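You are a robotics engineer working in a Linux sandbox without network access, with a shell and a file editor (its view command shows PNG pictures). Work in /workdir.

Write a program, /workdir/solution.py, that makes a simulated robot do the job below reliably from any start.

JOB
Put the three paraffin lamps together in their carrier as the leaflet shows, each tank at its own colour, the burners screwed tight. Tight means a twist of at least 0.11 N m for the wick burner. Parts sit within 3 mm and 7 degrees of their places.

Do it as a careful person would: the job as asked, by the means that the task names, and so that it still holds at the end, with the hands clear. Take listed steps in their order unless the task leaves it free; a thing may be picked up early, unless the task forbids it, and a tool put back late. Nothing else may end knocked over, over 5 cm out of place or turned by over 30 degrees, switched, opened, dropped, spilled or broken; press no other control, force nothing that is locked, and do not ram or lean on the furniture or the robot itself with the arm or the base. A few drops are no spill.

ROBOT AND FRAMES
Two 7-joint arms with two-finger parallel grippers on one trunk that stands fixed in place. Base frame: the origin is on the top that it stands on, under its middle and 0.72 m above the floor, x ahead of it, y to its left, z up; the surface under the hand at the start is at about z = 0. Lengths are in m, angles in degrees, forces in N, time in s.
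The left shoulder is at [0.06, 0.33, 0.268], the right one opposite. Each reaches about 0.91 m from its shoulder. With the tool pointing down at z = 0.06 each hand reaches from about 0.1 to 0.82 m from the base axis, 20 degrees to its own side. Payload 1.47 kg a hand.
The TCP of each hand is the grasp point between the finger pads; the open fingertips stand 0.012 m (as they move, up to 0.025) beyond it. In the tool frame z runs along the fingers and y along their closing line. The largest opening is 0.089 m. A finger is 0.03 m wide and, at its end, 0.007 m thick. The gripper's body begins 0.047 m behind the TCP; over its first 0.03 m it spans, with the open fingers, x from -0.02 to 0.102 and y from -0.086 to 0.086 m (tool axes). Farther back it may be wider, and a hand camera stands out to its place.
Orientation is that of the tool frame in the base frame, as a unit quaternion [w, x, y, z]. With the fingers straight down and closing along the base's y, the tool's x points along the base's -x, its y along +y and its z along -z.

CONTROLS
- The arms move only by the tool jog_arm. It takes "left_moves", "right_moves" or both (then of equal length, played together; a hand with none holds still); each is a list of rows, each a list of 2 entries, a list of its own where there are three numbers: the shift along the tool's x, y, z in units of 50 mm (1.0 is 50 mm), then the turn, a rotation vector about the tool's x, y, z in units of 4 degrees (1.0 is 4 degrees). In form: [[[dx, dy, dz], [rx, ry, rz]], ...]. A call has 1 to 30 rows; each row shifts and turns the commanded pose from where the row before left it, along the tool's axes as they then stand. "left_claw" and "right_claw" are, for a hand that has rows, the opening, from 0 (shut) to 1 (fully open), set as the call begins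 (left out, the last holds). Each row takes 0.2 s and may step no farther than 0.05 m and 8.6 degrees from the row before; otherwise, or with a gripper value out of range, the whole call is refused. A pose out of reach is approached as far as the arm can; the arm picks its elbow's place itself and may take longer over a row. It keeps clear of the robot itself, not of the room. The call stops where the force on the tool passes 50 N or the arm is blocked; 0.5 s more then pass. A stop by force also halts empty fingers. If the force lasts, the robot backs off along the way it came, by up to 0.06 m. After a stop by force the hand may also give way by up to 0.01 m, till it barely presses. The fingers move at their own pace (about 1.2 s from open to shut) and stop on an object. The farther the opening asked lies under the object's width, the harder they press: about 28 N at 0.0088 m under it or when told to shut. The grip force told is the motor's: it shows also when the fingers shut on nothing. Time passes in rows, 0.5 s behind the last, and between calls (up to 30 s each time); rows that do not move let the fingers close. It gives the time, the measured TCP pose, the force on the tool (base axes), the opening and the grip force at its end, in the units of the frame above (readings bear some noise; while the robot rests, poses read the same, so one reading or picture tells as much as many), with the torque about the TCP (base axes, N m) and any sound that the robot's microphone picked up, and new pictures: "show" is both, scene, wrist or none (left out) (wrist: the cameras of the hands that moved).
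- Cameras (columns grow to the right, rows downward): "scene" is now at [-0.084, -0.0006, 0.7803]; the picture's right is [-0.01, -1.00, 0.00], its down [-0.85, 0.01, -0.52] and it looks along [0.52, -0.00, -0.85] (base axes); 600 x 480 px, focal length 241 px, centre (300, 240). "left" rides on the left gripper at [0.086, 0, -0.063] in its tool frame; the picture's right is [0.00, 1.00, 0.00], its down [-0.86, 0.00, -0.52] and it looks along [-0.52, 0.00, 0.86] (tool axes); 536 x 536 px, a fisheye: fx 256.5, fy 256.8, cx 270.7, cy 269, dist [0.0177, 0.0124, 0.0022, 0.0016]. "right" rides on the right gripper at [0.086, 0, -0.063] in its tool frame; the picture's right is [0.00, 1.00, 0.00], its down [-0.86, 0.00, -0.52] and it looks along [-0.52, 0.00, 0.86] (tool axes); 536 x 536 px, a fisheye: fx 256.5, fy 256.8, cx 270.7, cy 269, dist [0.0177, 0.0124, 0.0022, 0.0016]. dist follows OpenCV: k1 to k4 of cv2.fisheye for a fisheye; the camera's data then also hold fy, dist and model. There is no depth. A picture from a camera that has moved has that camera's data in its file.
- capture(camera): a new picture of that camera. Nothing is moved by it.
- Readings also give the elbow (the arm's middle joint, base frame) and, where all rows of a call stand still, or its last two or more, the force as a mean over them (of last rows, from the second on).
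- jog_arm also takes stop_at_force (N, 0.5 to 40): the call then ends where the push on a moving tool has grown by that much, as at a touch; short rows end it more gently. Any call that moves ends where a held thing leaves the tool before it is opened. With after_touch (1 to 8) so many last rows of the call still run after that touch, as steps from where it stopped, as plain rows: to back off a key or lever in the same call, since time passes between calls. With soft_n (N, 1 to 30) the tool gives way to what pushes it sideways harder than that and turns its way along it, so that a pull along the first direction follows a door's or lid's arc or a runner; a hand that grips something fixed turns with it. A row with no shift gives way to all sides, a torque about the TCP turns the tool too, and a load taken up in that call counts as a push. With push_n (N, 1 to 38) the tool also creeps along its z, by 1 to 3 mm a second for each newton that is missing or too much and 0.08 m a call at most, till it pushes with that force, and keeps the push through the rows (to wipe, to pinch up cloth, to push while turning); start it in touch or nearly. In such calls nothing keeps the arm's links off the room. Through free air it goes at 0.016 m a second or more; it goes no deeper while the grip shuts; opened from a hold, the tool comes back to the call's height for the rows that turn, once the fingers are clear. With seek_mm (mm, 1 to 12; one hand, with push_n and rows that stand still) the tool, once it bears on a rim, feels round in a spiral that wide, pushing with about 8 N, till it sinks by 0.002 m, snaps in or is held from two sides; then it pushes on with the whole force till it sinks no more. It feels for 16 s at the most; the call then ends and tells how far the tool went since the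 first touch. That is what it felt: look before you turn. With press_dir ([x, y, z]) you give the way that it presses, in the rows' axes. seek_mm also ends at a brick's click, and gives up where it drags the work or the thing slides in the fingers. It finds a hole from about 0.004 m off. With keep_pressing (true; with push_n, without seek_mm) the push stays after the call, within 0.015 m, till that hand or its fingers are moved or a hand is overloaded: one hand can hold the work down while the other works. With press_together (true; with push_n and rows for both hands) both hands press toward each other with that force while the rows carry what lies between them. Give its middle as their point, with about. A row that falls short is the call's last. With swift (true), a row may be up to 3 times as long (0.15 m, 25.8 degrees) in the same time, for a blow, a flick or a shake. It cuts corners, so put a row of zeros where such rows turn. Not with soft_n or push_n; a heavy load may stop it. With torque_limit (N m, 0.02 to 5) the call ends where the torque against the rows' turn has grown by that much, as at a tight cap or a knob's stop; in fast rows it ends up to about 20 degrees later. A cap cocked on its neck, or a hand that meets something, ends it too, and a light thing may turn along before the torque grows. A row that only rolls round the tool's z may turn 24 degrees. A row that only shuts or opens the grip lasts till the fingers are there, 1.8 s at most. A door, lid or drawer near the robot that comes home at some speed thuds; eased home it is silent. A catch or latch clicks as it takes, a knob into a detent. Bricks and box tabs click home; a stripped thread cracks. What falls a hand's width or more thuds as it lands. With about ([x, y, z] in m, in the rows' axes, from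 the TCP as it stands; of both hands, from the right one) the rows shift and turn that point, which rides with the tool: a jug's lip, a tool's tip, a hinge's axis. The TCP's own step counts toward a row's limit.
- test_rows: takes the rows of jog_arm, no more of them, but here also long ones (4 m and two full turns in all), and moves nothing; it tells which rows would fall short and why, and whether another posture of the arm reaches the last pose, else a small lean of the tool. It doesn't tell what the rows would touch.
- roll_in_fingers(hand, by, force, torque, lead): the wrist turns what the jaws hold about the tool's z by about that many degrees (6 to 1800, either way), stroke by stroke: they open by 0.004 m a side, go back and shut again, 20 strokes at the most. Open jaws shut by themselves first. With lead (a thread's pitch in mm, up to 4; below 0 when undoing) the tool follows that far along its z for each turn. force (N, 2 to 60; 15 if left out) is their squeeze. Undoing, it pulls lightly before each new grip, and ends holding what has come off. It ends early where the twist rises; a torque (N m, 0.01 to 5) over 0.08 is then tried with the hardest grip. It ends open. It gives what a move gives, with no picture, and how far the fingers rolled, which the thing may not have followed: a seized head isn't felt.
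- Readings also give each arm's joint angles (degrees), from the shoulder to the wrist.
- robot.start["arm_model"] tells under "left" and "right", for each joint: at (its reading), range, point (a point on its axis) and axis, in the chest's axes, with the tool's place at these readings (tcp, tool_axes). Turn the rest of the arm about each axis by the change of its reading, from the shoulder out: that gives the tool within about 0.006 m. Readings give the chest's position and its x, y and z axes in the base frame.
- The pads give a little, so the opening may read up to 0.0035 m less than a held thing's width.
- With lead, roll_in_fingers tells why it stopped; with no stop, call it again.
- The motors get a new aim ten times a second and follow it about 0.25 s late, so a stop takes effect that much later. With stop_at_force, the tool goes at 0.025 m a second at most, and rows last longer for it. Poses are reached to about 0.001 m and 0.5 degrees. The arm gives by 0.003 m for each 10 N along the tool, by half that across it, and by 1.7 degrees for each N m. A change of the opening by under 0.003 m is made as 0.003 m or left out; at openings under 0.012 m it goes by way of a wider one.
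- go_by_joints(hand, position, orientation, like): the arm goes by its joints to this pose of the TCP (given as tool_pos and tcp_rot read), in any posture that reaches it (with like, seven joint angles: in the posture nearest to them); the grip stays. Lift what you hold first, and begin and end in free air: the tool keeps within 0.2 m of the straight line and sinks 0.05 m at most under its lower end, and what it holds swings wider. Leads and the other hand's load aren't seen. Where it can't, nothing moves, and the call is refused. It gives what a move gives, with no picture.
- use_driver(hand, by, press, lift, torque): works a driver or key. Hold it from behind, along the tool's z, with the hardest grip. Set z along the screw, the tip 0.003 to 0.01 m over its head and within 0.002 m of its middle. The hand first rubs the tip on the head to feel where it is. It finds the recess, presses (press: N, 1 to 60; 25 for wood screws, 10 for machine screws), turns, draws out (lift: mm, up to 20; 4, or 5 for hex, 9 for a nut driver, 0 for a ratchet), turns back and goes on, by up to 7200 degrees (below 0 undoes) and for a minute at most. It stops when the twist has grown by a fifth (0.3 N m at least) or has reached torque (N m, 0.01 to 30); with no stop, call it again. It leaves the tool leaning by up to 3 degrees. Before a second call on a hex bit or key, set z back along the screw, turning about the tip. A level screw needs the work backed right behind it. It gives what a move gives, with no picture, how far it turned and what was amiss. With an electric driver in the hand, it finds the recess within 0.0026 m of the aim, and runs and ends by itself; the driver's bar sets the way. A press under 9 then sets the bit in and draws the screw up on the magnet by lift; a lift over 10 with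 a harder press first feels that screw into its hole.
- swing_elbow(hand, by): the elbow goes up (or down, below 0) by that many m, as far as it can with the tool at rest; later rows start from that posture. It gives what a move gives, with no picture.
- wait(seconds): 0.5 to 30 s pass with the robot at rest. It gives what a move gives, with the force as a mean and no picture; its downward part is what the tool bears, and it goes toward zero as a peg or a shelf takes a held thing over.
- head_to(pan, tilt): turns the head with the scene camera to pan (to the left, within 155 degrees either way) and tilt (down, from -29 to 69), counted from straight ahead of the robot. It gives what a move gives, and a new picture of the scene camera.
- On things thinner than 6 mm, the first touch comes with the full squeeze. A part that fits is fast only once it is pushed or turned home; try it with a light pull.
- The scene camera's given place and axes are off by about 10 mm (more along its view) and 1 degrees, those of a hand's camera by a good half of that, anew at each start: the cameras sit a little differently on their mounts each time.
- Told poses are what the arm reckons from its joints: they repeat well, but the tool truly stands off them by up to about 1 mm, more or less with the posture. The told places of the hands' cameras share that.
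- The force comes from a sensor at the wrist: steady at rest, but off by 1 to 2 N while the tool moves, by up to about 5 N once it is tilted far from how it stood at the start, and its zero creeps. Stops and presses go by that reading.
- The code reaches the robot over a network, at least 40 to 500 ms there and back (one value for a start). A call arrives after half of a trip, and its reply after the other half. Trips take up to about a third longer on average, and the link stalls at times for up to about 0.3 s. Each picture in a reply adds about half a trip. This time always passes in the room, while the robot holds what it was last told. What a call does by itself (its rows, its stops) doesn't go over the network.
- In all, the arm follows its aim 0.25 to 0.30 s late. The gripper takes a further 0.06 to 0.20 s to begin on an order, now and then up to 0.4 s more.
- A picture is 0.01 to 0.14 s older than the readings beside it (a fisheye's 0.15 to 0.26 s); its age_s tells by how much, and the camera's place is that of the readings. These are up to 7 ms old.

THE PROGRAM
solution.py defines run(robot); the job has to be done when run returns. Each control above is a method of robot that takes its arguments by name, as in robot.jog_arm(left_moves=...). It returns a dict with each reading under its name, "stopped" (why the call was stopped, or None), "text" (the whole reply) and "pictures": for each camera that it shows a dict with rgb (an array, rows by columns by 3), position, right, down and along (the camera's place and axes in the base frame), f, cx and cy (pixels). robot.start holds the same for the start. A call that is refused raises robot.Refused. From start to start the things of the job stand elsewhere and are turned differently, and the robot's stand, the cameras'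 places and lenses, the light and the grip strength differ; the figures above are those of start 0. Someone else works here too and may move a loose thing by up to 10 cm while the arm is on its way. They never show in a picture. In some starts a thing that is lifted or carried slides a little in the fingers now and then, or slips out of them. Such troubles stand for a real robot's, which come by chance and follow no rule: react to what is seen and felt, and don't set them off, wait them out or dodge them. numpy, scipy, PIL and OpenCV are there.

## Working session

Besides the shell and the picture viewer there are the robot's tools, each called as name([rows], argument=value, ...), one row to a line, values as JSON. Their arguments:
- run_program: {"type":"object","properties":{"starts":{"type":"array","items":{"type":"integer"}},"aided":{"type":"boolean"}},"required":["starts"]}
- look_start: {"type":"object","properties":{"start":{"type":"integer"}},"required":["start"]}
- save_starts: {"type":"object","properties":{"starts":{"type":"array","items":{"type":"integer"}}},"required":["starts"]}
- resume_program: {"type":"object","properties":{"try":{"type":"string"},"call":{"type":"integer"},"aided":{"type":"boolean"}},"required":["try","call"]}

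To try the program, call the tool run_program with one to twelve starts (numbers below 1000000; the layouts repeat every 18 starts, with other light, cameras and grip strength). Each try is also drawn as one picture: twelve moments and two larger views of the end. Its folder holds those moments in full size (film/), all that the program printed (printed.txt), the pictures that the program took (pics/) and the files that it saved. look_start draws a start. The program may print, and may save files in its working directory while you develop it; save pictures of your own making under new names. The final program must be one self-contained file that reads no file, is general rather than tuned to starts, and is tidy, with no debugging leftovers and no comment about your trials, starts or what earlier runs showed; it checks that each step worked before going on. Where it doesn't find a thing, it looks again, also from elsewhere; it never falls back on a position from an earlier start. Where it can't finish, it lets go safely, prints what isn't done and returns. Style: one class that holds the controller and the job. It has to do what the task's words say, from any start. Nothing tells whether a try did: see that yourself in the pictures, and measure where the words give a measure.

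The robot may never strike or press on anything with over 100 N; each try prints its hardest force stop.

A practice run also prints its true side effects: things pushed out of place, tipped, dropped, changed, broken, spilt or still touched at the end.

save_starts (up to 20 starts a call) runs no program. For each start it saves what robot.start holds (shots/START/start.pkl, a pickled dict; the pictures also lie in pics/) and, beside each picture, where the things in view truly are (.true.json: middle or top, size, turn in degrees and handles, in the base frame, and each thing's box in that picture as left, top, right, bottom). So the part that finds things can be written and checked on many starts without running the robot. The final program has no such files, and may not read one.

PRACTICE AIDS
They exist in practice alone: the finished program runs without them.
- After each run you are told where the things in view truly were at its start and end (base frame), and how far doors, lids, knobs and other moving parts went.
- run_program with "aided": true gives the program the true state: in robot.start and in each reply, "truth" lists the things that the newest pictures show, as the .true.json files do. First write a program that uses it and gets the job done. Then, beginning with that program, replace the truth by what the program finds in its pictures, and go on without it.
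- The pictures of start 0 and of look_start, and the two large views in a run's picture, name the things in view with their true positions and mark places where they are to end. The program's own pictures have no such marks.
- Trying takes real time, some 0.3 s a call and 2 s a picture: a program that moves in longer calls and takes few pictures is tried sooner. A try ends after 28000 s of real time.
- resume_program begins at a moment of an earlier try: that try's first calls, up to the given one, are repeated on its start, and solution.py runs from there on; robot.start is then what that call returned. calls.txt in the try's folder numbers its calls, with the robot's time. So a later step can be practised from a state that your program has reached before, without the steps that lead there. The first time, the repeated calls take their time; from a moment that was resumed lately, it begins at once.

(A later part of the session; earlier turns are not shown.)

```bash
cd /workdir; cat src/c_motion.py; cat dev/t_job.py dev/replay.py dev/lg.sh
```

```text
class LampJob:
    """The controller and the job."""

    def __init__(self, robot):
        self.robot = robot
        self.reading = robot.start
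        self.random = np.random.default_rng(0)
        self.arms = {hand: self.build_arm(hand) for hand in HANDS}
        self.things = [Record(kind="stand", pose=np.eye(4))]
        self.room, self.carrier, self.rack, self.rail = (Record(kind=kind, pose=None)
                                                         for kind in ("room", "carrier", "rack", "rail"))
        self.places = [Record(step=step, paint=paint, kind=f"{paint} tank" if step == "tank" else step,
                              part=None, done=False, bumps=0, retakes=0, turned=0.0) for step in STEPS for paint in PAINTS]
        self.unexplored = True
        self.misses, self.phantoms = [], []
        self.held = {hand: None for hand in HANDS}
        self.correction = {hand: np.eye(4) for hand in HANDS}
        self.casts = {hand: [] for hand in HANDS}

    # Readings and commands

    def command(self, name, **arguments):
        self.reading = getattr(self.robot, name)(**arguments)
        return self.reading

    def tool(self, hand):
        w, x, y, z = self.reading[hand + "_tcp_rot"]
        return nudge(np.r_[self.reading[hand + "_tool_pos"], Rotation.from_quat([x, y, z, w]).as_rotvec()])

    def joints(self, hand):
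        return np.radians(self.reading[hand + "_joint angles"])

    def opening(self, hand):
        return float(np.clip(self.reading[hand + "_gripper_width"], 0, FULL_OPENING))

    def set_opening(self, hand, opening, **options):
        """Stand still while the fingers go to an opening, or stay as they are for None."""
        if opening is not None:
            options[hand + "_claw"] = float(np.clip(opening / FULL_OPENING, 0, 1))
        return self.command("jog_arm", **{hand + "_moves": [[[0, 0, 0], [0, 0, 0]]]}, **options)

    def glide(self, hand, *goals, step=0.025, **options):
        """Move the tool along straight lines through some poses. Tells whether it got there without being stopped."""
        poses = [self.tool(hand)]
        for start, goal in zip(poses + list(goals), goals):
            way = invert(start) @ goal
            swing = np.degrees(Rotation.from_matrix(way[:3, :3]).magnitude())
            most = 31 - len(poses) if goal is goals[-1] else 10
            count = min(int(max(np.linalg.norm(way[:3, 3]) / step, swing / 6)) + 1, most)
            poses += [blend(start, goal, (i + 1) / count) for i in range(count)]
        steps = [invert(a) @ b for a, b in zip(poses, poses[1:])]
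        rows = [[(s[:3, 3] / 0.05).tolist(), (Rotation.from_matrix(s[:3, :3]).as_rotvec(degrees=True) / 4).tolist()]
                for s in steps]
        return not self.command("jog_arm", **{hand + "_moves": rows}, **options)["stopped"]

    def rise(self, hand, by):
        return self.glide(hand, shift(z=by) @ self.tool(hand))

    # Kinematics

    def build_arm(self, hand):
        """Joint twists, balls that fill the links, and a table of postures to start searches from."""
        model, chest = self.robot.start["arm_model"][hand], np.array(self.robot.start["chest position"])
        points, axes = np.array(model["point"]) + chest, unit(np.array(model["axis"], float))
        twists = np.zeros((7, 4, 4))
        twists[:, :3, :3] = np.cross(np.eye(3), axes[:, None])
        twists[:, :3, 3] = -np.cross(axes, points)
        tool = shift(*(np.array(model["tcp"]) + chest))
        tool[:3, :3] = Rotation.from_matrix(np.array(model["tool_axes"]).T).as_matrix()
        shoulder, elbow, wrist, flange = points[[1, 3, 4, 6]]
        upper, fore = unit(points[2] - shoulder), axes[4] * np.sign((wrist - elbow) @ axes[4])
        a, b, c = axes[[1, 3, 5]] * np.array([[1], [-1], [-1]]) * (1 if hand == "right" else -1)
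        bend = wrist - 0.3425 * fore
        spine = [(shoulder * [1, 1, 0], 0, 0), (shoulder, 0, 0.05), (shoulder + 0.065 * a, 1, 0.052),
                 (shoulder + 0.06 * a + 0.118 * upper, 2, 0.052), (shoulder + 0.11 * upper - 0.005 * a, 2, 0.052),
                 (shoulder + 0.21 * upper, 2, 0.046),
                 (0.4 * elbow + 0.6 * (shoulder + 0.255 * upper) - 0.014 * b, 3, 0.046),
                 (elbow - 0.017 * b, 3, 0.046), (elbow + 0.068 * b, 3, 0.045), (bend + 0.098 * fore + 0.062 * b, 4, 0.043),
                 (bend + 0.09 * fore, 4, 0.045), (bend + 0.185 * fore, 4, 0.042),
                 (wrist + 0.05 * c - 0.085 * fore, 5, 0.033), (wrist + 0.048 * c, 5, 0.039), (wrist - 0.022 * c, 5, 0.042),
                 (flange - 0.1 * tool[:3, 2] - 0.006 * c, 6, 0.047), (flange, 6, 0.042)]
        balls = np.array([(*point, 1, radius + 0.005, link) for (p, _, _), (q, link, radius) in zip(spine, spine[1:])
                          for point in np.linspace(q, p, int(np.linalg.norm(q - p) / 0.045) + 1, endpoint=False)])
        arm = Record(at=np.radians(model["at"]), limits=np.radians(model["range"]).T, points=points, axes=axes,
                     twists=twists, tool=tool, balls=balls[:, :4], radii=balls[:, 4], link=balls[:, 5].astype(int))
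        seeds = self.random.normal([0, -0.2, 0, 2.1, 0, 1.3, 0], [1.2, 0.7, 0.7, 0.6, 0.9, 0.7, 0], (40000, 7))
        arm.seeds = seeds[np.all((seeds > arm.limits[0]) & (seeds < arm.limits[1]), 1)]
        arm.seed_tools = self.links(arm, arm.seeds)[:, 7] @ tool
        arm.seed_tree = cKDTree(np.c_[arm.seed_tools[:, :3, 3], 0.25 * arm.seed_tools[:, :3, 2]])
        return arm

    @staticmethod
    def links(arm, postures):
        """How each link has moved from the model's posture, for a batch of postures."""
        frames = np.tile(np.eye(4), (len(postures), 8, 1, 1))
        for j, twist in enumerate(arm.twists):
            a = (postures[:, j] - arm.at[j])[:, None, None]
            frames[:, j + 1] = frames[:, j] @ (np.eye(4) + np.sin(a) * twist + (1 - np.cos(a)) * (twist @ twist))
        return frames

    def solve(self, arm, goals, postures, rounds=14):
        """Damped inverse kinematics for a batch. Gives the postures and which of them reach their goals."""
        for _ in range(rounds):
            frames = self.links(arm, postures)
            tools = frames[:, 7] @ arm.tool
            axes = np.einsum("njab,jb->nja", frames[:, :7, :3, :3], arm.axes)
            points = np.einsum("njab,jb->nja", frames[:, :7, :3, :3], arm.points) + frames[:, :7, :3, 3]
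            twist = np.cross(tools[:, :3, :3], goals[:, :3, :3], axis=1).sum(2) / 2
            error = np.c_[goals[:, :3, 3] - tools[:, :3, 3], 0.3 * twist]
            jacobian = np.concatenate([np.cross(axes, tools[:, None, :3, 3] - points), 0.3 * axes], 2)
            normal = jacobian.transpose(0, 2, 1) @ jacobian + 2e-4 * np.eye(6)
            step = (jacobian @ np.linalg.solve(normal, error[..., None]))[..., 0]
            step *= 0.4 / np.maximum(np.abs(step).max(1, keepdims=True), 0.4)
            postures = np.clip(postures + step, arm.limits[0] + 0.03, arm.limits[1] - 0.03)
        return postures, np.abs(tools - goals).max((1, 2)) < 5e-4

    def seeds(self, hand, goals, count):
        arm = self.arms[hand]
        index = arm.seed_tree.query(np.c_[goals[:, :3, 3], 0.25 * goals[:, :3, 2]], count - 1)[1]
        present = np.broadcast_to(self.joints(hand), (len(goals), 1, 7))
        postures = np.concatenate([arm.seeds[index], present], 1)
        tools = (self.links(arm, postures.reshape(-1, 7))[:, 7] @ arm.tool).reshape(len(goals), count, 4, 4)
        along = np.einsum("ksab,ka->ksb", tools[..., :3, :2], goals[:, :3, 0])
        roll = np.arctan2(along[..., 1], along[..., 0]) * np.sign(arm.axes[6] @ arm.tool[:3, 2])
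        postures[..., 6] = (postures[..., 6] + roll + np.pi) % (2 * np.pi) - np.pi
        return postures.reshape(-1, 7)

    # Keeping clear

    def solids(self, without=()):
        """Everything on and around the table that isn't in a hand."""
        loose = [t for t in self.things if not any(t is u for u in (*without, *self.held.values()))]
        unknown = [box((-1, 1), (-1, 1), (0, 0.095))] if self.unexplored else []
        return [solid for thing in loose for solid in placed(thing.pose, SHAPES[thing.kind])] + unknown

    def surroundings(self, hand, without=(), parked=True):
        """What a hand has to keep clear of: the things, and the other arm as it stands or will stand when parked."""
        other = OTHER[hand]
        balls = self.robot_balls(other, np.r_[PARKED, self.joints(other)[6]] if parked else self.joints(other))
        return Record(solids=self.solids(without), balls=balls[balls[:, 3] > 0.01] + [0, 0, 0, 0.015])

    def hand_balls(self, hand, opening=None):
        """Balls that fill the gripper and what it holds, in the tool frame."""
        balls = gripper_balls(self.opening(hand) if opening is None else opening)
        part = self.held[hand]
        if part is None:
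            return balls
        load = [(*apply(part.grip @ s.pose, point), s.half.min()) for s in SHAPES[part.kind]
                for point in np.array(np.meshgrid(*[np.unique([h, 0, -h]) for h in s.half - s.half.min()])).reshape(3, -1).T]
        return np.vstack([balls, load])

    def robot_balls(self, hand, posture):
        """Balls that fill an arm and its gripper, in the base frame."""
        arm, balls = self.arms[hand], gripper_balls(self.opening(hand))
        frames = self.links(arm, posture[None])[0]
        tool = self.tool(hand) if np.array_equal(posture, self.joints(hand)) else frames[7] @ arm.tool
        return np.vstack([np.c_[np.einsum("mab,mb->ma", frames[arm.link, :3], arm.balls), arm.radii],
                          np.c_[apply(tool, balls[:, :3]), balls[:, 3]]])

    @staticmethod
    def room_at(centres, around, limit):
        """Free space around points, not told beyond the limit."""
        room, flat = distance(centres, around.solids, limit), centres.reshape(-1, 3).T.copy()
        outside = np.linalg.norm(around.balls[:, :3] - np.clip(around.balls[:, :3], flat.min(1), flat.max(1)), axis=1)
        for ball in around.balls[outside < around.balls[:, 3] + limit]:
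            room = np.minimum(room, np.linalg.norm(flat - ball[:3, None], axis=0).reshape(room.shape) - ball[3])
        return room

    def hand_gaps(self, tools, balls, around):
        """Free space around each ball of the hand, for a batch of tool poses."""
        return self.room_at(balls[:, :3] @ tools[:, :3, :3].transpose(0, 2, 1) + tools[:, None, :3, 3], around, 0.07) - balls[:, 3]

    def arm_gaps(self, arm, frames, around):
        """Free space around the moving links, toward the room, the other arm and the arm's own trunk."""
        centres = np.einsum("nmab,mb->nma", frames[:, arm.link, :3], arm.balls)
        moving, inner, outer = arm.link > 0, arm.link <= 2, arm.link >= 5
        elbow_play = 0.015 * np.isin(arm.link, (3, 4))
        gaps = self.room_at(centres[:, moving], around, 0.14) - (arm.radii + elbow_play)[moving]
        bulk = gripper_balls(FULL_OPENING)
        bulk = bulk[bulk[:, 3] > 0.01]
        tools = frames[:, 7] @ arm.tool
        ends = np.concatenate([centres[:, outer], bulk[:, :3] @ tools[:, :3, :3].transpose(0, 2, 1) + tools[:, None, :3, 3]], 1)
        own = (np.linalg.norm(ends[:, :, None] - centres[:, None, inner], axis=3) - arm.radii[inner]).min(2)
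        return np.c_[gaps, own - np.r_[arm.radii[outer], bulk[:, 3] + 0.02]]

    def rate(self, hand, paths, balls, around, margin=0.001, tries=14):
        """Best postures for each candidate path of tool poses, and its cost (infinite where it can't be done)."""
        arm, paths = self.arms[hand], np.array(paths)
        count, length = paths.shape[:2]
        if count > 100:
            halves = [self.rate(hand, half, balls, around, margin, tries) for half in np.array_split(paths, 2)]
            return [np.concatenate(results) for results in zip(*halves)]
        best, costs, free = np.zeros((count, length, 7)), np.full(count, np.inf), np.arange(count)
        for tested in (balls[balls[:, 3] > 0.01], balls):
            gaps = self.hand_gaps(paths[free].reshape(-1, 4, 4), tested, around).reshape(len(free), -1)
            free, gaps = free[gaps.min(1) > margin], gaps[gaps.min(1) > margin]
            if len(free) == 0:
                return best, costs
        closeness = np.exp(-gaps / np.tile(0.002 + 0.3 * balls[:, 3], length))
        costs[free] = 3 * closeness.max(1) + 0.2 * closeness.sum(1) / length
        postures, chain, strain = self.seeds(hand, paths[free, 0], tries), [], 0
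        for i in range(length):
            postures, reached = self.solve(arm, np.repeat(paths[free, i], tries, 0), postures, 8 if i else 16)
            room = self.arm_gaps(arm, self.links(arm, postures), around).min(1)
            slack = np.minimum(postures - arm.limits[0], arm.limits[1] - postures)
            here = (6 * np.exp(-np.maximum(room, 0) / 0.015) + 4 * np.exp(-slack / 0.08).sum(1)
                    + 0.3 * postures[:, 2] ** 2 + 0.1 * postures[:, 4] ** 2 + 2 * np.exp(-(postures[:, 5] / 0.3) ** 2))
            strain = np.maximum(strain, np.where(reached & (room > 0.004) & (slack.min(1) > 0.05), here, np.inf))
            chain.append(postures)
        strain = strain + 0.12 * np.abs(chain[0] - self.joints(hand)) @ [2, 2, 2, 2, 2, 2, 1]
        pick = np.arange(len(free)) * tries + strain.reshape(-1, tries).argmin(1)
        best[free], costs[free] = np.stack(chain, 1)[pick], costs[free] + strain[pick]
        return best, costs

    def route(self, hand, goal, samples, margin):
        """Postures that lead to the goal posture by straight moves of the joints, or None."""
        arm, around, balls = self.arms[hand], self.surroundings(hand, parked=False), self.hand_balls(hand)
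        start = self.joints(hand)

        def gaps(postures):
            frames = self.links(arm, postures)
            tools = frames[:, 7] @ arm.tool
            return np.c_[self.hand_gaps(tools, balls, around), self.arm_gaps(arm, frames, around)], tools

        end_gaps, ends = gaps(np.array([start, goal]))
        steepest = angle(ends[:, :3, 2], -UP).max() + (15 if self.held[hand] else 60)

        def is_free(a, b):
            postures = np.linspace(a, b, int(np.abs(b - a).max() / 0.03) + 2)
            room, tools = gaps(postures)
            away = np.abs(postures[:, None] - [start, goal]).max(2)[..., None]
            needed = np.minimum(margin, (end_gaps - 0.002 + 0.02 * away).min(1))
            return np.all(room > needed) and angle(tools[:, :3, 2], -UP).max() < steepest

        if is_free(start, goal):
            return [goal]
        shares = np.r_[0, 1, 0, 1, self.random.uniform(0, 1, samples)]
        spread = np.r_[0, 0, 0, 0, self.random.uniform(0, 0.12, samples)]
        lifts = np.r_[0.06, 0.06, 0.15, 0.15, self.random.uniform(0.03, 0.3, samples)]
        seeds = start + shares[:, None] * (goal - start) + 5 * spread[:, None] * self.random.normal(size=(len(shares), 7))
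        goals = self.links(arm, seeds)[:, 7] @ arm.tool
        for pose, share, wide, lift in zip(goals, shares, spread, lifts):
< truncated lines 244-248 >
...ostures, reached = self.solve(arm, goals, seeds)
        nodes = np.vstack([start, goal, postures[reached & (gaps(postures)[0].min(1) > 0.01)]])
        lengths = np.linalg.norm((nodes[:, None] - nodes) * [1, 1, 1, 1, 0.7, 0.7, 0.3], axis=2) + 0.3
        cleared = {(0, 1): False}
        for _ in range(4 * samples):
            for (i, j), free in cleared.items():
                if not free:
                    lengths[i, j] = lengths[j, i] = 0
            before, way = dijkstra(lengths, indices=1, return_predecessors=True)[1], [0]
            while before[way[-1]] >= 0:
                way.append(before[way[-1]])
            if len(way) == 1:
                break
            for edge in (tuple(sorted(pair)) for pair in zip(way, way[1:])):
                if edge not in cleared:
                    cleared[edge] = is_free(*nodes[list(edge)])
                if not cleared[edge]:
                    break
            else:
                return list(nodes[way[1:]])
        return None

    def travel(self, hand, goal):
        """Go to a posture through free air, in hops short enough to stay on the checked way."""
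        arm, finer = self.arms[hand], 1
        for samples, margin in ((30, 0.018), (100, 0.018), (100, 0.012), (200, 0.008)):
            way = self.route(hand, goal, samples, margin)
            if way is None:
                continue
            try:
                for a, b in zip([self.joints(hand)] + way, way):
                    hops = finer * (int(np.max(np.abs(b - a) / [1, 0.8, 1, 0.8, 1.2, 1, 2.6])) + 1)
                    for posture in np.linspace(a, b, hops + 1)[1:]:
                        pose = self.links(arm, posture[None])[0, 7] @ arm.tool
                        x, y, z, w = Rotation.from_matrix(pose[:3, :3]).as_quat().tolist()
                        if self.command("go_by_joints", hand=hand, position=pose[:3, 3].tolist(), orientation=[w, x, y, z],
                                        like=np.degrees(posture).tolist())["stopped"]:
                            return False
                return True
            except self.robot.Refused:
                finer *= 2
                self.rise(hand, 0.02)
        return False

    def go_to_best(self, hand, poses, penalties=0.0, margin=0.012):
        """Go to the most convenient of several tool poses. Gives its index, or None."""
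        self.park(OTHER[hand])
        postures, costs = self.rate(hand, [[pose] for pose in poses], self.hand_balls(hand), self.surroundings(hand), margin)
        costs = costs + penalties
        for i in np.argsort(costs)[:4]:
            if np.isfinite(costs[i]) and self.travel(hand, postures[i, 0]):
                return i
        return None

    def park(self, hand):
        """Raise an arm out of the other's way, with its shoulder turned to the back."""
        return self.is_parked(hand) or self.travel(hand, np.r_[PARKED, self.joints(hand)[6]])

    def is_parked(self, hand):
        return np.abs(PARKED - self.joints(hand)[:6])[[1, 3, 5]].max() < 0.05

    # dev
import pickle, time, traceback
np.set_printoptions(precision=4,suppress=True,linewidth=200)
def kind_of(t):
    n=t['name']
    if 'rail' in n or 'rack' in n or 'board' in n: return None
    return n.split()[0]+' tank' if 'tank' in n else 'burner' if 'wick' in n else 'dome' if 'dome' in n else 'chimney' if 'glass' in n else 'reflector' if 'reflector' in n else 'carrier' if 'carrier' in n else None
CEN=dict(tank=[.0053,0,.023],burner=[0,0,.03],dome=[0,0,.0125],chimney=[0,0,.048],reflector=[0,0,.0465],carrier=[0,0,.026])
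def mm(v): return '['+' '.join('%.1f'%(x*1e3) for x in v)+']'
def six(d): return mm(d[:3,3])+'<'+' '.join('%.1f'%x for x in Rotation.from_matrix(d[:3,:3]).as_rotvec(degrees=True))+'>'
class Logged(LampJob):
    limit=2200
    def __init__(s,robot):
        s.log=open('log.txt','w'); s.snaps=open('snaps.pkl','wb'); s.t0=time.time(); s.ncall=0; s.truth=robot.start.get('truth') or []; s.errors=0; s.story=[]
        super().__init__(robot); pickle.dump(robot.start,s.snaps)
    def note(s,*a): print(*a,file=s.log); s.log.flush()
    def say(s,*a): s.note('**',*a); s.story.append(' '.join(map(str,a)))
    def command(s,name,**k):
        if s.reading.get('clock',0)>s.limit: s.limit=1e9; raise Stuck('time')
        t=time.time(); h=k.get('hand') or k.get('camera') or ('left' if 'left_moves' in k else 'right'); s.ncall+=1
        try: o=super().command(name,**k)
        except s.robot.Refused as e:
            s.say('REFUSED',s.ncall,name); s.note(h,'from',s.reading[h+'_joint angles'],'to',np.round(k.get('like',[]),1).tolist(),np.round(k.get('position',[]),3),str(e)[:300]); raise
        r=s.reading; extra={a:(round(b,3) if isinstance(b,float) else b) for a,b in k.items() if a not in('hand','position','orientation','like','camera') and not a.endswith('_moves')}
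        s.truth=o.get('truth') or s.truth; off=np.abs(np.array(k['like'])-r[h+'_joint angles']).max() if 'like' in k else 0
        s.note(' ',s.ncall,'%.1f'%r['clock'],name[:4],h[0],r[h+'_tool_pos'],np.round(r[h+'_joint angles']).astype(int).tolist(),'w',r[h+'_gripper_width'],'F',r[h+'_contact_force'],extra or '','OFF %s'%np.round(k['like']).astype(int).tolist() if off>12 else '',(o.get('stopped') or '')[:160],[(a,b) for a,b in o.items() if 'sound' in a or 'hear' in a] or '')
        if name=='roll_in_fingers' or 'heard' in o['text'] or 'thud' in o['text']: s.note('TEXT',o['text'][:900].replace('\n',' '))
        if o.get('stopped') and 'as much as was asked' not in o['stopped'] and name!='roll_in_fingers': s.say('STOPPED',s.ncall,name,o['stopped'][:70])
        if o.get('pictures'):
            for hand,p in o['pictures'].items():
                cv2.imwrite('p%04d.png'%s.ncall,np.ascontiguousarray(p['rgb'][:,:,::-1]))
                pickle.dump(dict(call=s.ncall,hand=hand,pic={a:b for a,b in p.items() if a!='rgb'},truth=o.get('truth'),reading={a:b for a,b in r.items() if a not in('pictures','truth','text')},
                    things=[vars(t) for t in s.things],held={a:[i for i,t in enumerate(s.things) if t is b] for a,b in s.held.items()},correction=s.correction,stack=[f.name for f in traceback.extract_stack()[-7:-1]]),s.snaps); s.snaps.flush()
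        return o
    def true(s,part,pose=None,frame=None):
        pose=part.pose if pose is None else pose; c=apply(pose,CEN[family(part.kind)]); T=[t for t in s.truth if kind_of(t)==part.kind]
        if not T: return 'unseen'
        t=min(T,key=lambda t:np.linalg.norm(t['centre']-c)); d=t['centre']-c
        return 'true-est '+mm(d if frame is None else d@frame[:3,:3])+' tilt %d/%.1f yaw %d/%.1f'%(t['tilt'],tilt(pose),t['yaw'],heading(pose[:3,0])-90)
    def survey(s):
        super().survey(); s.note('SURVEY',s.missing(),[six(s.correction[h]) for h in HANDS])
        for t in s.things[1:]: s.note('   ',t.kind,six(t.pose),round(getattr(t,'likeness',0),2))
        if s.missing(): s.say('missing',s.missing())
    def plan(s,part,place,hands):
        t=time.process_time(); p=super().plan(part,place,hands)
        s.note('PLAN',part.kind,middle(part).round(3),'tilt %.0f'%tilt(part.pose),p and(p.hand,'pitch',p.pitch,'cost %.1f'%p.cost,p.final,'w%.0f'%(p.way.width*1e3)),'cpu %.1f'%(time.process_time()-t))
        if p is None: s.say('NOPLAN',s.ncall,part.kind)
        return p
    def travel(s,h,g):
        r=super().travel(h,g)
        if not r: s.say('NOROUTE',s.ncall,h); s.note(np.degrees(g).round())
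        return r
    def identify(s,part,poses,views):
        r=super().identify(part,poses,views)
        if not s.unexplored: s.note('IDENT',part.kind,'%.2f'%part.likeness,s.true(part))
        return r
    def search(s,*a): s.say('SEARCH',s.ncall,s.missing()); super().search(*a); s.say('->',s.ncall,s.missing())
    def grasp(s,part,plan):
        r=super().grasp(part,plan); T=s.tool(plan.hand)
        s.note('GRASP',r,s.opening(plan.hand),r and six(part.grip@plan.grip),r and s.true(part,T@part.grip,T))
        if not r: s.say('MISSED',s.ncall,part.kind)
        return r
    def measure_held(s,view):
        part=s.held[view.hand]; g=part.grip; before=s.true(part,view.tool@g,view.tool); super().measure_held(view); c=CEN[family(part.kind)]
        s.note('HELD',part.kind,'prior:',before,'| moved',mm(apply(part.grip,c)-apply(g,c)),'foot',mm(part.grip[:3,3]-g[:3,3]),'like %.2f'%s.likeness(part,part.pose,[view]),'swung %.1f'%angle(g[:3,2],part.grip[:3,2]),'| reading-view',six(invert(view.tool)@s.tool(view.hand)))
        if angle(g[:3,2],part.grip[:3,2])>1.5: s.say('swung',s.ncall,part.kind,'%.0f'%angle(g[:3,2],part.grip[:3,2]))
    def measure_base(s,place,view):
        b=s.base(place); P=b.pose; r=super().measure_base(place,view)
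        s.note('BASE',b.kind,r,six(invert(level(P))@level(b.pose)),'like %.2f'%s.likeness(b,b.pose,[view]),s.true(b))
        if not r: s.say('CARRIER MOVED',s.ncall)
        return r
    def lower(s,hand,goal,entry,push):
        g0=super().lower(hand,goal,entry,push); g=-0.099 if g0 is None else g0; part=s.held[hand]; s.note('LOWER',part.kind,'gap %.1f'%(g*1e3),'off',mm(((s.tool(hand)@part.grip)-goal)[:2,3]),s.true(part,s.tool(hand)@part.grip))
        if g>STEPS[family(part.kind)].slack or g0 is None: s.say('rim',s.ncall,family(part.kind),'%.0f'%(g*1e3))
        return g0
    def screw(s,hand,place):
        z=s.tool(hand)[2,3]; r=super().screw(hand,place); s.note('SCREW',r,place.turned,'sank %.1f'%((z-s.tool(hand)[2,3])*1e3))
        if not r: s.say('NOT TIGHT',s.ncall)
        return r
    def is_seated(s,place,part,view):
        n=s.ncall; r=super().is_seated(place,part,view); s.note('CONFIRM',place.paint,part.kind,r,six(invert(s.seat(place))@part.pose),'like %.2f'%s.likeness(part,part.pose,[view]),s.true(part,s.seat(place)))
        if not r or s.ncall>n: s.say('confirm',s.ncall,part.kind,r)
        return r
    def retake(s,place): s.say('RETAKE',s.ncall,place.paint,place.step); super().retake(place)
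    def take_off(s,place): s.note('TAKEOFF',place.paint,bool(place.part)); super().take_off(place)
    def push_aside(s,part): s.say('PUSH',s.ncall,part.kind); super().push_aside(part)
    def stands_upright(s,seat,view):
        r=super().stands_upright(seat,view); s.note('TIPPED',not r,s.true(Record(kind='reflector',pose=seat)))
        if not r: s.say('tipped',s.ncall)
        return r
    def identify_in_slot(s,part,views):
        r=super().identify_in_slot(part,views); s.note('SLOT','%.2f'%part.likeness,s.true(part)); return r
    def has_lost(s,hand):
        k=s.held[hand].kind
        if s.opening(hand)<0.5*s.held[hand].width: s.say('LOST',s.ncall,k)
        return super().has_lost(hand)
    def install(s,part,place):
        s.note('INSTALL',place and place.paint,part.kind,s.reading['clock'])
        try: super().install(part,place)
        except (Stuck,s.robot.Refused): raise
        except Exception:
            s.errors+=1; s.say('ERROR',s.ncall,traceback.format_exc()[-400:])
            if s.errors>2 or any(s.held.values()): raise Stuck('errors')
def run(robot):
    j=Logged(robot)
    try: j.run()
    finally: print('real',round(time.time()-j.t0),'sim',j.reading['clock'],'calls',j.ncall,'; '.join(j.story)[:900])
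import sys; sys.path.insert(0,'/workdir/dev')
from draw import *
import copy,types
exec(src(),globals())
CEN=dict(tank=[.0053,0,.023],burner=[0,0,.03],dome=[0,0,.0125],chimney=[0,0,.048],reflector=[0,0,.0465],carrier=[0,0,.026])
def kind_of(t):
    n=t['name']
    if 'rail' in n or 'rack' in n or 'board' in n: return None
    return n.split()[0]+' tank' if 'tank' in n else 'burner' if 'wick' in n else 'dome' if 'dome' in n else 'chimney' if 'glass' in n else 'reflector' if 'reflector' in n else 'carrier' if 'carrier' in n else None
def mm(v): return '['+' '.join('%.1f'%(x*1e3) for x in v)+']'
def six(d): return mm(d[:3,3])+'<'+' '.join('%.1f'%x for x in Rotation.from_matrix(d[:3,:3]).as_rotvec(degrees=True))+'>'
class Run:
    def __init__(s,name):
        s.dir=glob.glob(f'/workdir/runs/{name}')[0]; f=open(s.dir+'/snaps.pkl','rb'); L=[]
        try:
            while 1: L.append(pickle.load(f))
        except EOFError: pass
        s.start=L[0]; s.snaps=L[1:]; P=[p for p in sorted(glob.glob(s.dir+'/pics/*.png')) if not os.path.basename(p).startswith('000')]
        for a in s.snaps: a['file']=s.dir+'/p%04d.png'%a['call']
        s.by={a['call']:a for a in s.snaps}; s.j=None
    def rgb(s,c): return cv2.imread(s.by[c]['file'])[:,:,::-1].copy()
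    def job(s,c):
        a=s.by[c]
        if s.j is None:
            class R:
                start=s.start
                class Refused(Exception): pass
            s.j=LampJob(R())
        j=s.j; j.reading=a['reading']; j.things=[Record(**t) for t in copy.deepcopy(a['things'])]; j.correction=dict(a['correction']); j.unexplored=False
        j.held={h:(j.things[i[0]] if i else None) for h,i in a['held'].items()}
        for t in j.things:
            if t.kind in('room','carrier','rack','rail'): setattr(j,t.kind,t)
        return j
    def view(s,c):
        a=s.by[c]; j=s.j; r=j.reading; j.reading=a['reading']; v=j.make_view(a['hand'],dict(a['pic'],rgb=s.rgb(c))); j.reading=r; return v
    def truth(s,c,kind,near=None):
        T=[t for t in s.by[c]['truth'] if kind_of(t)==kind]
        return T if near is None else min(T,key=lambda t:np.linalg.norm(np.array(t['centre'])-near)) if T else None
def true_pose(t):
    k=family(kind_of(t)); return shift(*t['centre'])@turn('z',t['yaw']+90)@shift(*-np.array(CEN[k]))
def crop(view,point,half=0.05,size=300,draw=(),job=None,maps=None):
    c=project(view,np.asarray(point)); r=half/np.linalg.norm(point-view.pose[:3,3])*view.focal[0]; k=size/2/r
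    M=np.array([[k,0,size/2-k*c[0]],[0,k,size/2-k*c[1]]]); base=view.rgb if maps is None else np.dstack([view.maps[COLOURS.index(m)] for m in maps])
    im=cv2.warpAffine(base,M,(size,size),flags=cv2.INTER_CUBIC)
    for kind,pose,col in draw:
        p,o,_=outline(kind,apply(invert(pose),view.pose[:3,3])); px=project(view,apply(pose,p))@M[:,:2].T+M[:,2]
        for x,y in px: cv2.circle(im,(int(round(x)),int(round(y))),1,col,-1)
    return im
def full(run,c):
    """A job at a call, with its rail and with the places filled from the things that sit in them."""
    j=run.job(c); j.misses=[]
    j.rail=next((t for t in j.things if t.kind=='rail'),None)
    for p in j.places: p.part=None; p.done=False
    for p in j.places:
        if p.step=='tank' or j.place('tank',p.paint).part:
            for t in j.things:
                if t.kind==p.kind and is_at(t,j.seat(p),0.005,10): p.part=t; p.done=True
    return j
#!/bin/bash
# usage: lg.sh run from to [all]
f=$(ls -d /workdir/runs/$1*)/log.txt
awk -v a=$2 -v b=$3 '/^  [0-9]+ [0-9.]+ /{n=$1} n>=a&&n<=b' $f | sed -e 's/true-est/t-e/g; s/ | reading-view.*//; s/; the commanded pose.*//; s/the push on the tool grew by as much as was asked.*/TOUCH/; s/  */ /g' | { [ -z "$4" ] && grep -v '^ [0-9]* [0-9.]* ' || cat; } | cut -c1-${W:-230}
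```

```bash
cd /workdir; W=200 bash dev/lg.sh 020_start115 0 70 all | head -120; ls runs/020_start115 | head -20
```

```text
 1 3.1 go_b l [0.5034, 0.1632, 0.4588] [45, 0, -24, 80, -1, 95, -139] w 0.0888 F [0.2, 0.3, 0.0] OFF [58, 0, -37, 80, -1, 95, -139] 
 2 5.2 go_b l [0.4854, 0.3503, 0.5174] [92, -10, -88, 68, -2, 110, -137] w 0.0888 F [0.1, 0.5, 0.3] 
 3 8.4 go_b r [0.343, -0.4177, 0.3211] [-42, -38, 18, 133, 11, 84, 31] w 0.0888 F [0.1, -0.1, -0.1] 
 4 11.5 go_b r [0.3376, -0.379, 0.2898] [-34, -42, 18, 140, 12, 80, -83] w 0.0888 F [0.2, 0.1, 0.0] 
 5 12.4 jog_ r [0.3376, -0.3792, 0.2899] [-34, -42, 18, 140, 12, 80, -83] w 0.0888 F [0.0, 0.2, 0.1] {'show': 'wrist'} 
 6 14.2 go_b r [0.4499, -0.4152, 0.3106] [-34, -15, 20, 118, 3, 78, -121] w 0.0888 F [0.1, -0.1, -0.3] 
 7 15.8 go_b r [0.5681, -0.4585, 0.2897] [-39, 10, 27, 96, -5, 75, -161] w 0.0888 F [-0.1, 0.0, -0.6] 
 8 16.7 jog_ r [0.5676, -0.4585, 0.2897] [-39, 10, 27, 96, -5, 75, -161] w 0.0888 F [0.2, -0.1, 0.3] {'show': 'wrist'} 
 9 19.8 go_b r [0.4928, -0.4316, 0.2983] [-36, -7, 22, 112, 2, 75, -61] w 0.0888 F [0.5, 0.2, 0.0] 
 10 22.8 go_b r [0.4178, -0.4093, 0.2897] [-38, -24, 22, 128, 9, 74, 39] w 0.0888 F [0.1, 0.1, -0.2] 
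 11 23.7 jog_ r [0.4179, -0.4091, 0.2898] [-38, -24, 22, 128, 9, 74, 39] w 0.0888 F [-0.1, 0.3, 0.0] {'show': 'wrist'} 
 12 25.7 go_b r [0.2978, -0.5, 0.2898] [-42, -37, 5, 139, 3, 78, -9] w 0.0888 F [-0.2, -0.2, 0.0] 
 13 26.6 jog_ r [0.298, -0.4999, 0.2898] [-42, -37, 5, 139, 3, 78, -9] w 0.0888 F [0.1, 0.0, 0.0] {'show': 'wrist'} 
 14 28.9 go_b r [0.3921, -0.3279, 0.2905] [-8, -24, 4, 129, 7, 80, -72] w 0.0888 F [0.3, 0.2, -0.2] 
 15 31.2 go_b r [0.3668, -0.1127, 0.2811] [25, -12, 3, 120, 12, 83, -135] w 0.0888 F [0.3, 0.1, 0.1] 
 16 32.1 jog_ r [0.3669, -0.1132, 0.2811] [25, -12, 3, 120, 12, 83, -135] w 0.0888 F [0.2, 0.1, 0.0] {'show': 'wrist'} 
 17 33.8 go_b r [0.2939, -0.0793, 0.1579] [42, -19, 5, 149, 2, 51, -135] w 0.0888 F [-0.1, 0.1, -0.2] 
 18 34.7 jog_ r [0.2939, -0.0795, 0.1579] [42, -19, 5, 149, 2, 51, -135] w 0.0888 F [0.3, 0.1, -0.1] {'show': 'wrist'} 
 19 38.2 go_b r [0.2839, -0.0795, 0.1478] [41, -20, 7, 151, 3, 49, -9] w 0.0888 F [0.2, 0.0, 0.0] 
 20 41.6 go_b r [0.2742, -0.0798, 0.1376] [43, -20, 7, 153, 3, 47, 117] w 0.0888 F [-0.1, -0.1, 0.0] 
 21 42.5 jog_ r [0.2742, -0.0797, 0.1377] [43, -20, 7, 153, 3, 47, 117] w 0.0888 F [0.2, 0.0, -0.1] {'show': 'wrist'} 
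 22 44.3 go_b r [0.2387, -0.0593, 0.1382] [44, -22, 12, 154, 6, 48, 82] w 0.0888 F [0.3, 0.0, 0.1] 
 23 45.2 jog_ r [0.239, -0.0594, 0.1382] [44, -22, 12, 154, 6, 48, 82] w 0.0888 F [0.1, 0.1, 0.1] {'show': 'wrist'} 
 24 48.3 go_b r [0.274, -0.08, 0.138] [43, -20, 6, 153, 3, 47, -23] w 0.0888 F [0.0, 0.2, 0.1] 
 25 49.2 jog_ r [0.274, -0.0799, 0.1381] [43, -20, 6, 153, 3, 47, -23] w 0.0888 F [0.1, 0.1, 0.0] {'show': 'wrist'} 
 26 51.5 go_b r [0.4483, -0.1418, 0.3403] [64, -14, -38, 110, 2, 78, -24] w 0.0888 F [0.2, 0.2, -0.1] 
 27 53.5 go_b r [0.4855, -0.3503, 0.5173] [92, -9, -88, 68, -1, 110, -22] w 0.0888 F [0.0, 0.3, 0.1] 
 28 55.1 go_b l [0.4409, 0.28, 0.3906] [66, -23, -54, 103, -1, 94, -116] w 0.0888 F [-0.2, 0.2, 0.2] 
 29 56.6 go_b l [0.3298, 0.2154, 0.2895] [43, -38, -22, 138, -2, 79, -94] w 0.0888 F [-0.1, 0.0, 0.1] 
 30 57.5 jog_ l [0.3305, 0.2153, 0.2897] [43, -38, -22, 138, -2, 79, -94] w 0.0888 F [-0.3, 0.0, 0.3] {'show': 'wrist'} 
 31 59.8 go_b l [0.5611, 0.2957, 0.2903] [33, 5, -31, 101, 3, 74, -148] w 0.0888 F [-0.4, -0.1, 0.5] 
 32 60.7 jog_ l [0.5606, 0.2953, 0.2902] [33, 5, -31, 101, 3, 74, -148] w 0.0888 F [-0.4, 0.0, 0.2] {'show': 'wrist'} 
 33 64.0 go_b l [0.485, 0.2658, 0.2962] [37, -10, -27, 115, -3, 74, -33] w 0.0888 F [0.0, -0.1, 0.0] 
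 34 67.2 go_b l [0.4101, 0.2449, 0.2897] [37, -25, -20, 129, -8, 74, 81] w 0.0888 F [0.1, 0.2, 0.2] 
 35 68.1 jog_ l [0.4103, 0.2449, 0.2898] [37, -25, -20, 129, -8, 74, 81] w 0.0888 F [-0.1, 0.2, 0.3] {'show': 'wrist'} 
 36 69.9 go_b l [0.29, 0.3358, 0.2901] [32, -56, -21, 146, -18, 88, 50] w 0.0888 F [-0.1, -0.1, 0.5] 
 37 70.8 jog_ l [0.2902, 0.3355, 0.2902] [32, -56, -21, 146, -17, 88, 50] w 0.0888 F [0.0, 0.0, 0.5] {'show': 'wrist'} 
 38 73.5 go_b l [0.3632, 0.1752, 0.3299] [36, -25, -8, 123, -1, 84, -34] w 0.0888 F [0.3, 0.3, 0.2] 
 39 76.0 go_b l [0.3604, -0.0512, 0.2806] [43, 6, 2, 101, 14, 80, -118] w 0.0888 F [-0.1, 0.0, -0.3] 
 40 77.0 jog_ l [0.3604, -0.0509, 0.2808] [43, 6, 2, 101, 14, 80, -118] w 0.0888 F [0.0, 0.1, 0.1] {'show': 'wrist'} 
 41 78.6 go_b l [0.2872, -0.0851, 0.1584] [52, 5, 10, 123, -1, 52, -118] w 0.0888 F [0.0, -0.2, 0.3] 
 42 79.5 jog_ l [0.2872, -0.0847, 0.1581] [52, 5, 10, 123, -1, 52, -118] w 0.0888 F [0.2, 0.1, 0.3] {'show': 'wrist'} 
 43 82.0 go_b l [0.2672, -0.0843, 0.1379] [55, 5, 9, 126, -1, 48, -45] w 0.0888 F [-0.1, 0.1, 0.1] 
 44 82.9 jog_ l [0.2672, -0.0843, 0.1379] [55, 5, 9, 126, -1, 48, -45] w 0.0888 F [0.0, 0.1, 0.2] {'show': 'wrist'} 
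 45 85.5 go_b l [0.2326, -0.0644, 0.1385] [56, 0, 10, 133, 0, 47, 37] w 0.0888 F [-0.2, 0.5, 0.4] 
 46 86.4 jog_ l [0.2328, -0.0643, 0.1383] [56, 0, 10, 133, 0, 47, 36] w 0.0888 F [-0.1, 0.0, 0.5] {'show': 'wrist'} 
 47 89.4 go_b l [0.267, -0.0843, 0.1377] [56, 5, 8, 126, -1, 48, 134] w 0.0888 F [-0.2, 0.0, 0.0] 
 48 90.3 jog_ l [0.2669, -0.0845, 0.1379] [56, 5, 8, 126, -1, 48, 134] w 0.0888 F [-0.2, 0.1, 0.3] {'show': 'wrist'} 
SURVEY {} ['[-0.6 0.2 -7.0]<0.1 -0.4 0.0>', '[-4.1 9.5 -8.0]<-0.4 0.2 0.2>']
 room [310.2 -85.4 -0.0]<0.0 -0.0 -0.7> 0
 carrier [310.2 -85.4 -0.0]<0.0 -0.0 -0.7> 0
 leaflet [439.1 -85.2 0.0]<0.1 0.2 0.0> 0
 rack [350.9 197.0 -0.0]<0.0 -0.0 -0.9> 0
 rail [350.4 -487.6 -0.0]<-0.0 -0.0 -0.0> 0
 reflector [262.4 -487.6 8.0]<-0.0 -0.0 -0.0> 0
 reflector [350.4 -487.6 8.0]<-0.0 -0.0 -0.0> 0
 reflector [438.4 -487.7 8.0]<-0.0 -0.0 -0.0> 0
 red tank [386.7 426.0 1.4]<5.1 -1.5 69.4> 0.8
 green tank [493.3 353.7 7.7]<-12.3 -3.8 -126.1> 0.77
 blue tank [284.9 345.0 8.4]<0.0 0.0 -80.7> 0.83
 burner [350.6 195.7 10.7]<0.0 0.0 0.0> 0.71
 burner [262.6 197.0 9.2]<0.0 -0.0 -0.0> 0.63
 burner [479.7 142.6 2.8]<88.6 -4.5 150.8> 0.62
 dome [357.0 -582.4 0.5]<-0.0 -0.0 -0.0> 0.87
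 dome [437.0 -400.2 7.5]<-0.0 -0.0 -0.0> 0.77
 dome [394.9 -284.6 -0.4]<-0.0 0.0 -0.0> 0.76
 chimney [627.3 -536.8 1.2]<0.0 -0.0 -0.0> 0.9
 chimney [349.9 -403.3 7.8]<-0.0 -0.0 0.0> 0.85
 chimney [146.4 -593.4 -0.3]<-0.0 0.0 0.0> 0.81
INSTALL blue blue tank 90.3
PLAN blue tank [0.285 0.345 0.03 ] tilt 0 ('left', 'pitch', 0, 'cost 7.0', True, 'w64') cpu 0.2
 49 122.7 go_b l [0.36, 0.1591, 0.1564] [27, -19, 4, 148, -1, 50, 141] w 0.0888 F [-0.1, 0.0, 0.2] 
 50 124.2 go_b l [0.2935, 0.3392, 0.124] [-3, -43, 1, 170, 1, 52, 147] w 0.0888 F [0.1, -0.2, 0.2] 
 51 125.9 jog_ l [0.2944, 0.3405, 0.1251] [-4, -43, 1, 170, 1, 53, 147] w 0.0888 F [0.3, 0.1, 0.4] {'show': 'wrist'} 
 52 128.0 go_b l [0.2852, 0.3453, 0.1456] [20, -54, -25, 170, -24, 62, 96] w 0.0888 F [-0.1, -0.1, -0.1] 
 53 129.8 go_b l [0.2852, 0.3401, 0.109] [49, -68, -57, 169, -54, 75, 48] w 0.0888 F [-0.2, -0.2, 0.2] 
 54 131.1 jog_ l [0.2853, 0.3401, 0.1092] [49, -68, -57, 169, -54, 74, 48] w 0.0739 F [-0.1, -0.2, 0.1] {'show': 'wrist', 'left_claw': 0.833} 
IDENT blue tank 0.74 t-e [-0.7 -0.7 1.2] tilt 0/0.0 yaw -170/-170.6
PLAN blue tank [0.284 0.342 0.029] tilt 0 ('left', 'pitch', 0, 'cost 7.0', True, 'w64') cpu 0.2
 55 136.0 jog_ l [0.2848, 0.3368, 0.0481] [52, -59, -73, 172, -69, 61, 53] w 0.0739 F [0.1, -0.5, 0.2] {'stop_at_force': 8} 
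 56 138.0 jog_ l [0.2847, 0.3368, 0.0479] [52, -59, -73, 172, -69, 61, 53] w 0.0643 F [-0.7, -0.4, 0.9] {'left_claw': 0.0} 
GRASP True 0.0643 [0.0 0.0 0.1]<-0.0 -0.2 -0.0> t-e [-0.8 0.4 -1.2] tilt 0/0.0 yaw -170/-170.4
 57 139.3 jog_ l [0.2857, 0.3371, 0.098] [49, -66, -59, 170, -56, 72, 50] w 0.0643 F [-0.2, -0.2, -1.4] 
 58 141.1 go_b l [0.3957, 0.3052, 0.1927] [51, -33, -37, 148, -34, 63, 82] w 0.0643 F [-0.1, -0.4, -1.2] 
 59 143.4 go_b l [0.4424, 0.082, 0.2089] [60, -3, -21, 125, -17, 57, 117] w 0.0643 F [-0.1, -0.1, -1.1] 
 60 145.1 go_b l [0.3088, -0.1812, 0.0894] [67, 28, -4, 103, 2, 50, 152] w 0.0643 F [0.0, 0.0, -1.4] 
 61 146.0 jog_ l [0.3096, -0.1805, 0.0901] [67, 28, -4, 103, 2, 50, 152] w 0.0643 F [-0.1, 0.1, -1.2] {'show': 'wrist', 'left_claw': 0.0} 
BASE carrier True [0.9 0.7 -0.0]<0.0 0.0 0.1> like 0.66 t-e [-1.1 -0.3 0.0] tilt 0/0.0 yaw -90/-90.6
HELD blue tank prior: t-e [0.3 0.2 -2.1] tilt 0/0.3 yaw -91/-90.7 | moved [0.2 0.1 -1.4] foot [0.2 0.1 -1.4] like 0.44 swung 0.0
 62 147.2 jog_ l [0.3107, -0.1808, 0.0756] [67, 29, -3, 103, 2, 48, 152] w 0.0643 F [-0.2, -0.3, -1.0] 
 63 152.9 jog_ l [0.3105, -0.1811, 0.0534] [67, 32, -3, 104, 2, 44, 152] w 0.0643 F [-1.0, 0.4, 0.9] {'stop_at_force': 12} stopped in row 24 (left hand): the force on the tool changed by as much as wa
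LOWER blue tank gap -0.3 off [0.1 -0.5] t-e [0.0 0.0 0.3] tilt 0/0.3 yaw -90/-90.5
 64 153.8 jog_ l [0.3106, -0.181, 0.0535] [67, 32, -3, 104, 2, 45, 152] w 0.0643 F [0.1, -1.9, -0.5] {'left_claw': 0.0} 
 65 155.9 jog_ l [0.3095, -0.1816, 0.0535] [67, 32, -3, 104, 2, 45, 152] w 0.0739 F [-0.2, -0.1, -0.2] {'left_claw': 0.835} 
 66 157.2 jog_ l [0.3096, -0.1817, 0.1127] [67, 26, -4, 102, 2, 52, 152] w 0.0739 F [-0.4, -0.1, -0.1] 
 67 158.1 jog_ l [0.3097, -0.182, 0.1126] [67, 26, -4, 102, 2, 52, 152] w 0.0744 F [-0.3, -0.2, 0.2] {'show': 'wrist'} 
CONFIRM blue blue tank True [0.4 0.8 -0.0]<-0.0 -0.0 -0.1> like 0.45 t-e [0.1 0.7 0.0] tilt 0/0.0 yaw -90/-90.6
INSTALL green green tank 158.1
PLAN green tank [0.496 0.356 0.029] tilt 10 ('left', 'pitch', 0, 'cost 3.8', True, 'w54') cpu 0.1
 68 160.2 go_b l [0.4109, 0.106, 0.3866] [31, -11, 2, 103, 0, 88, 150] w 0.0744 F [-0.4, -0.2, 0.2] 
 69 161.9 go_b l [0.505, 0.3519, 0.1246] [12, 4, -15, 131, 2, 46, 146] w 0.0744 F [-0.1, -0.1, 0.1] 
 70 162.9 jog_ l [0.5051, 0.3517, 0.1247] [12, 4, -15, 131, 1, 45, 146] w 0.0739 F [-0.3, -0.3, 0.1] {'show': 'wrist'} 
calls.txt
film
film.png
log.txt
p0005.png
p0008.png
p0011.png
p0013.png
p0016.png
p0018.png
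p0021.png
p0023.png
p0025.png
p0030.png
p0032.png
p0035.png
p0037.png
p0040.png
p0042.png
p0044.png
```

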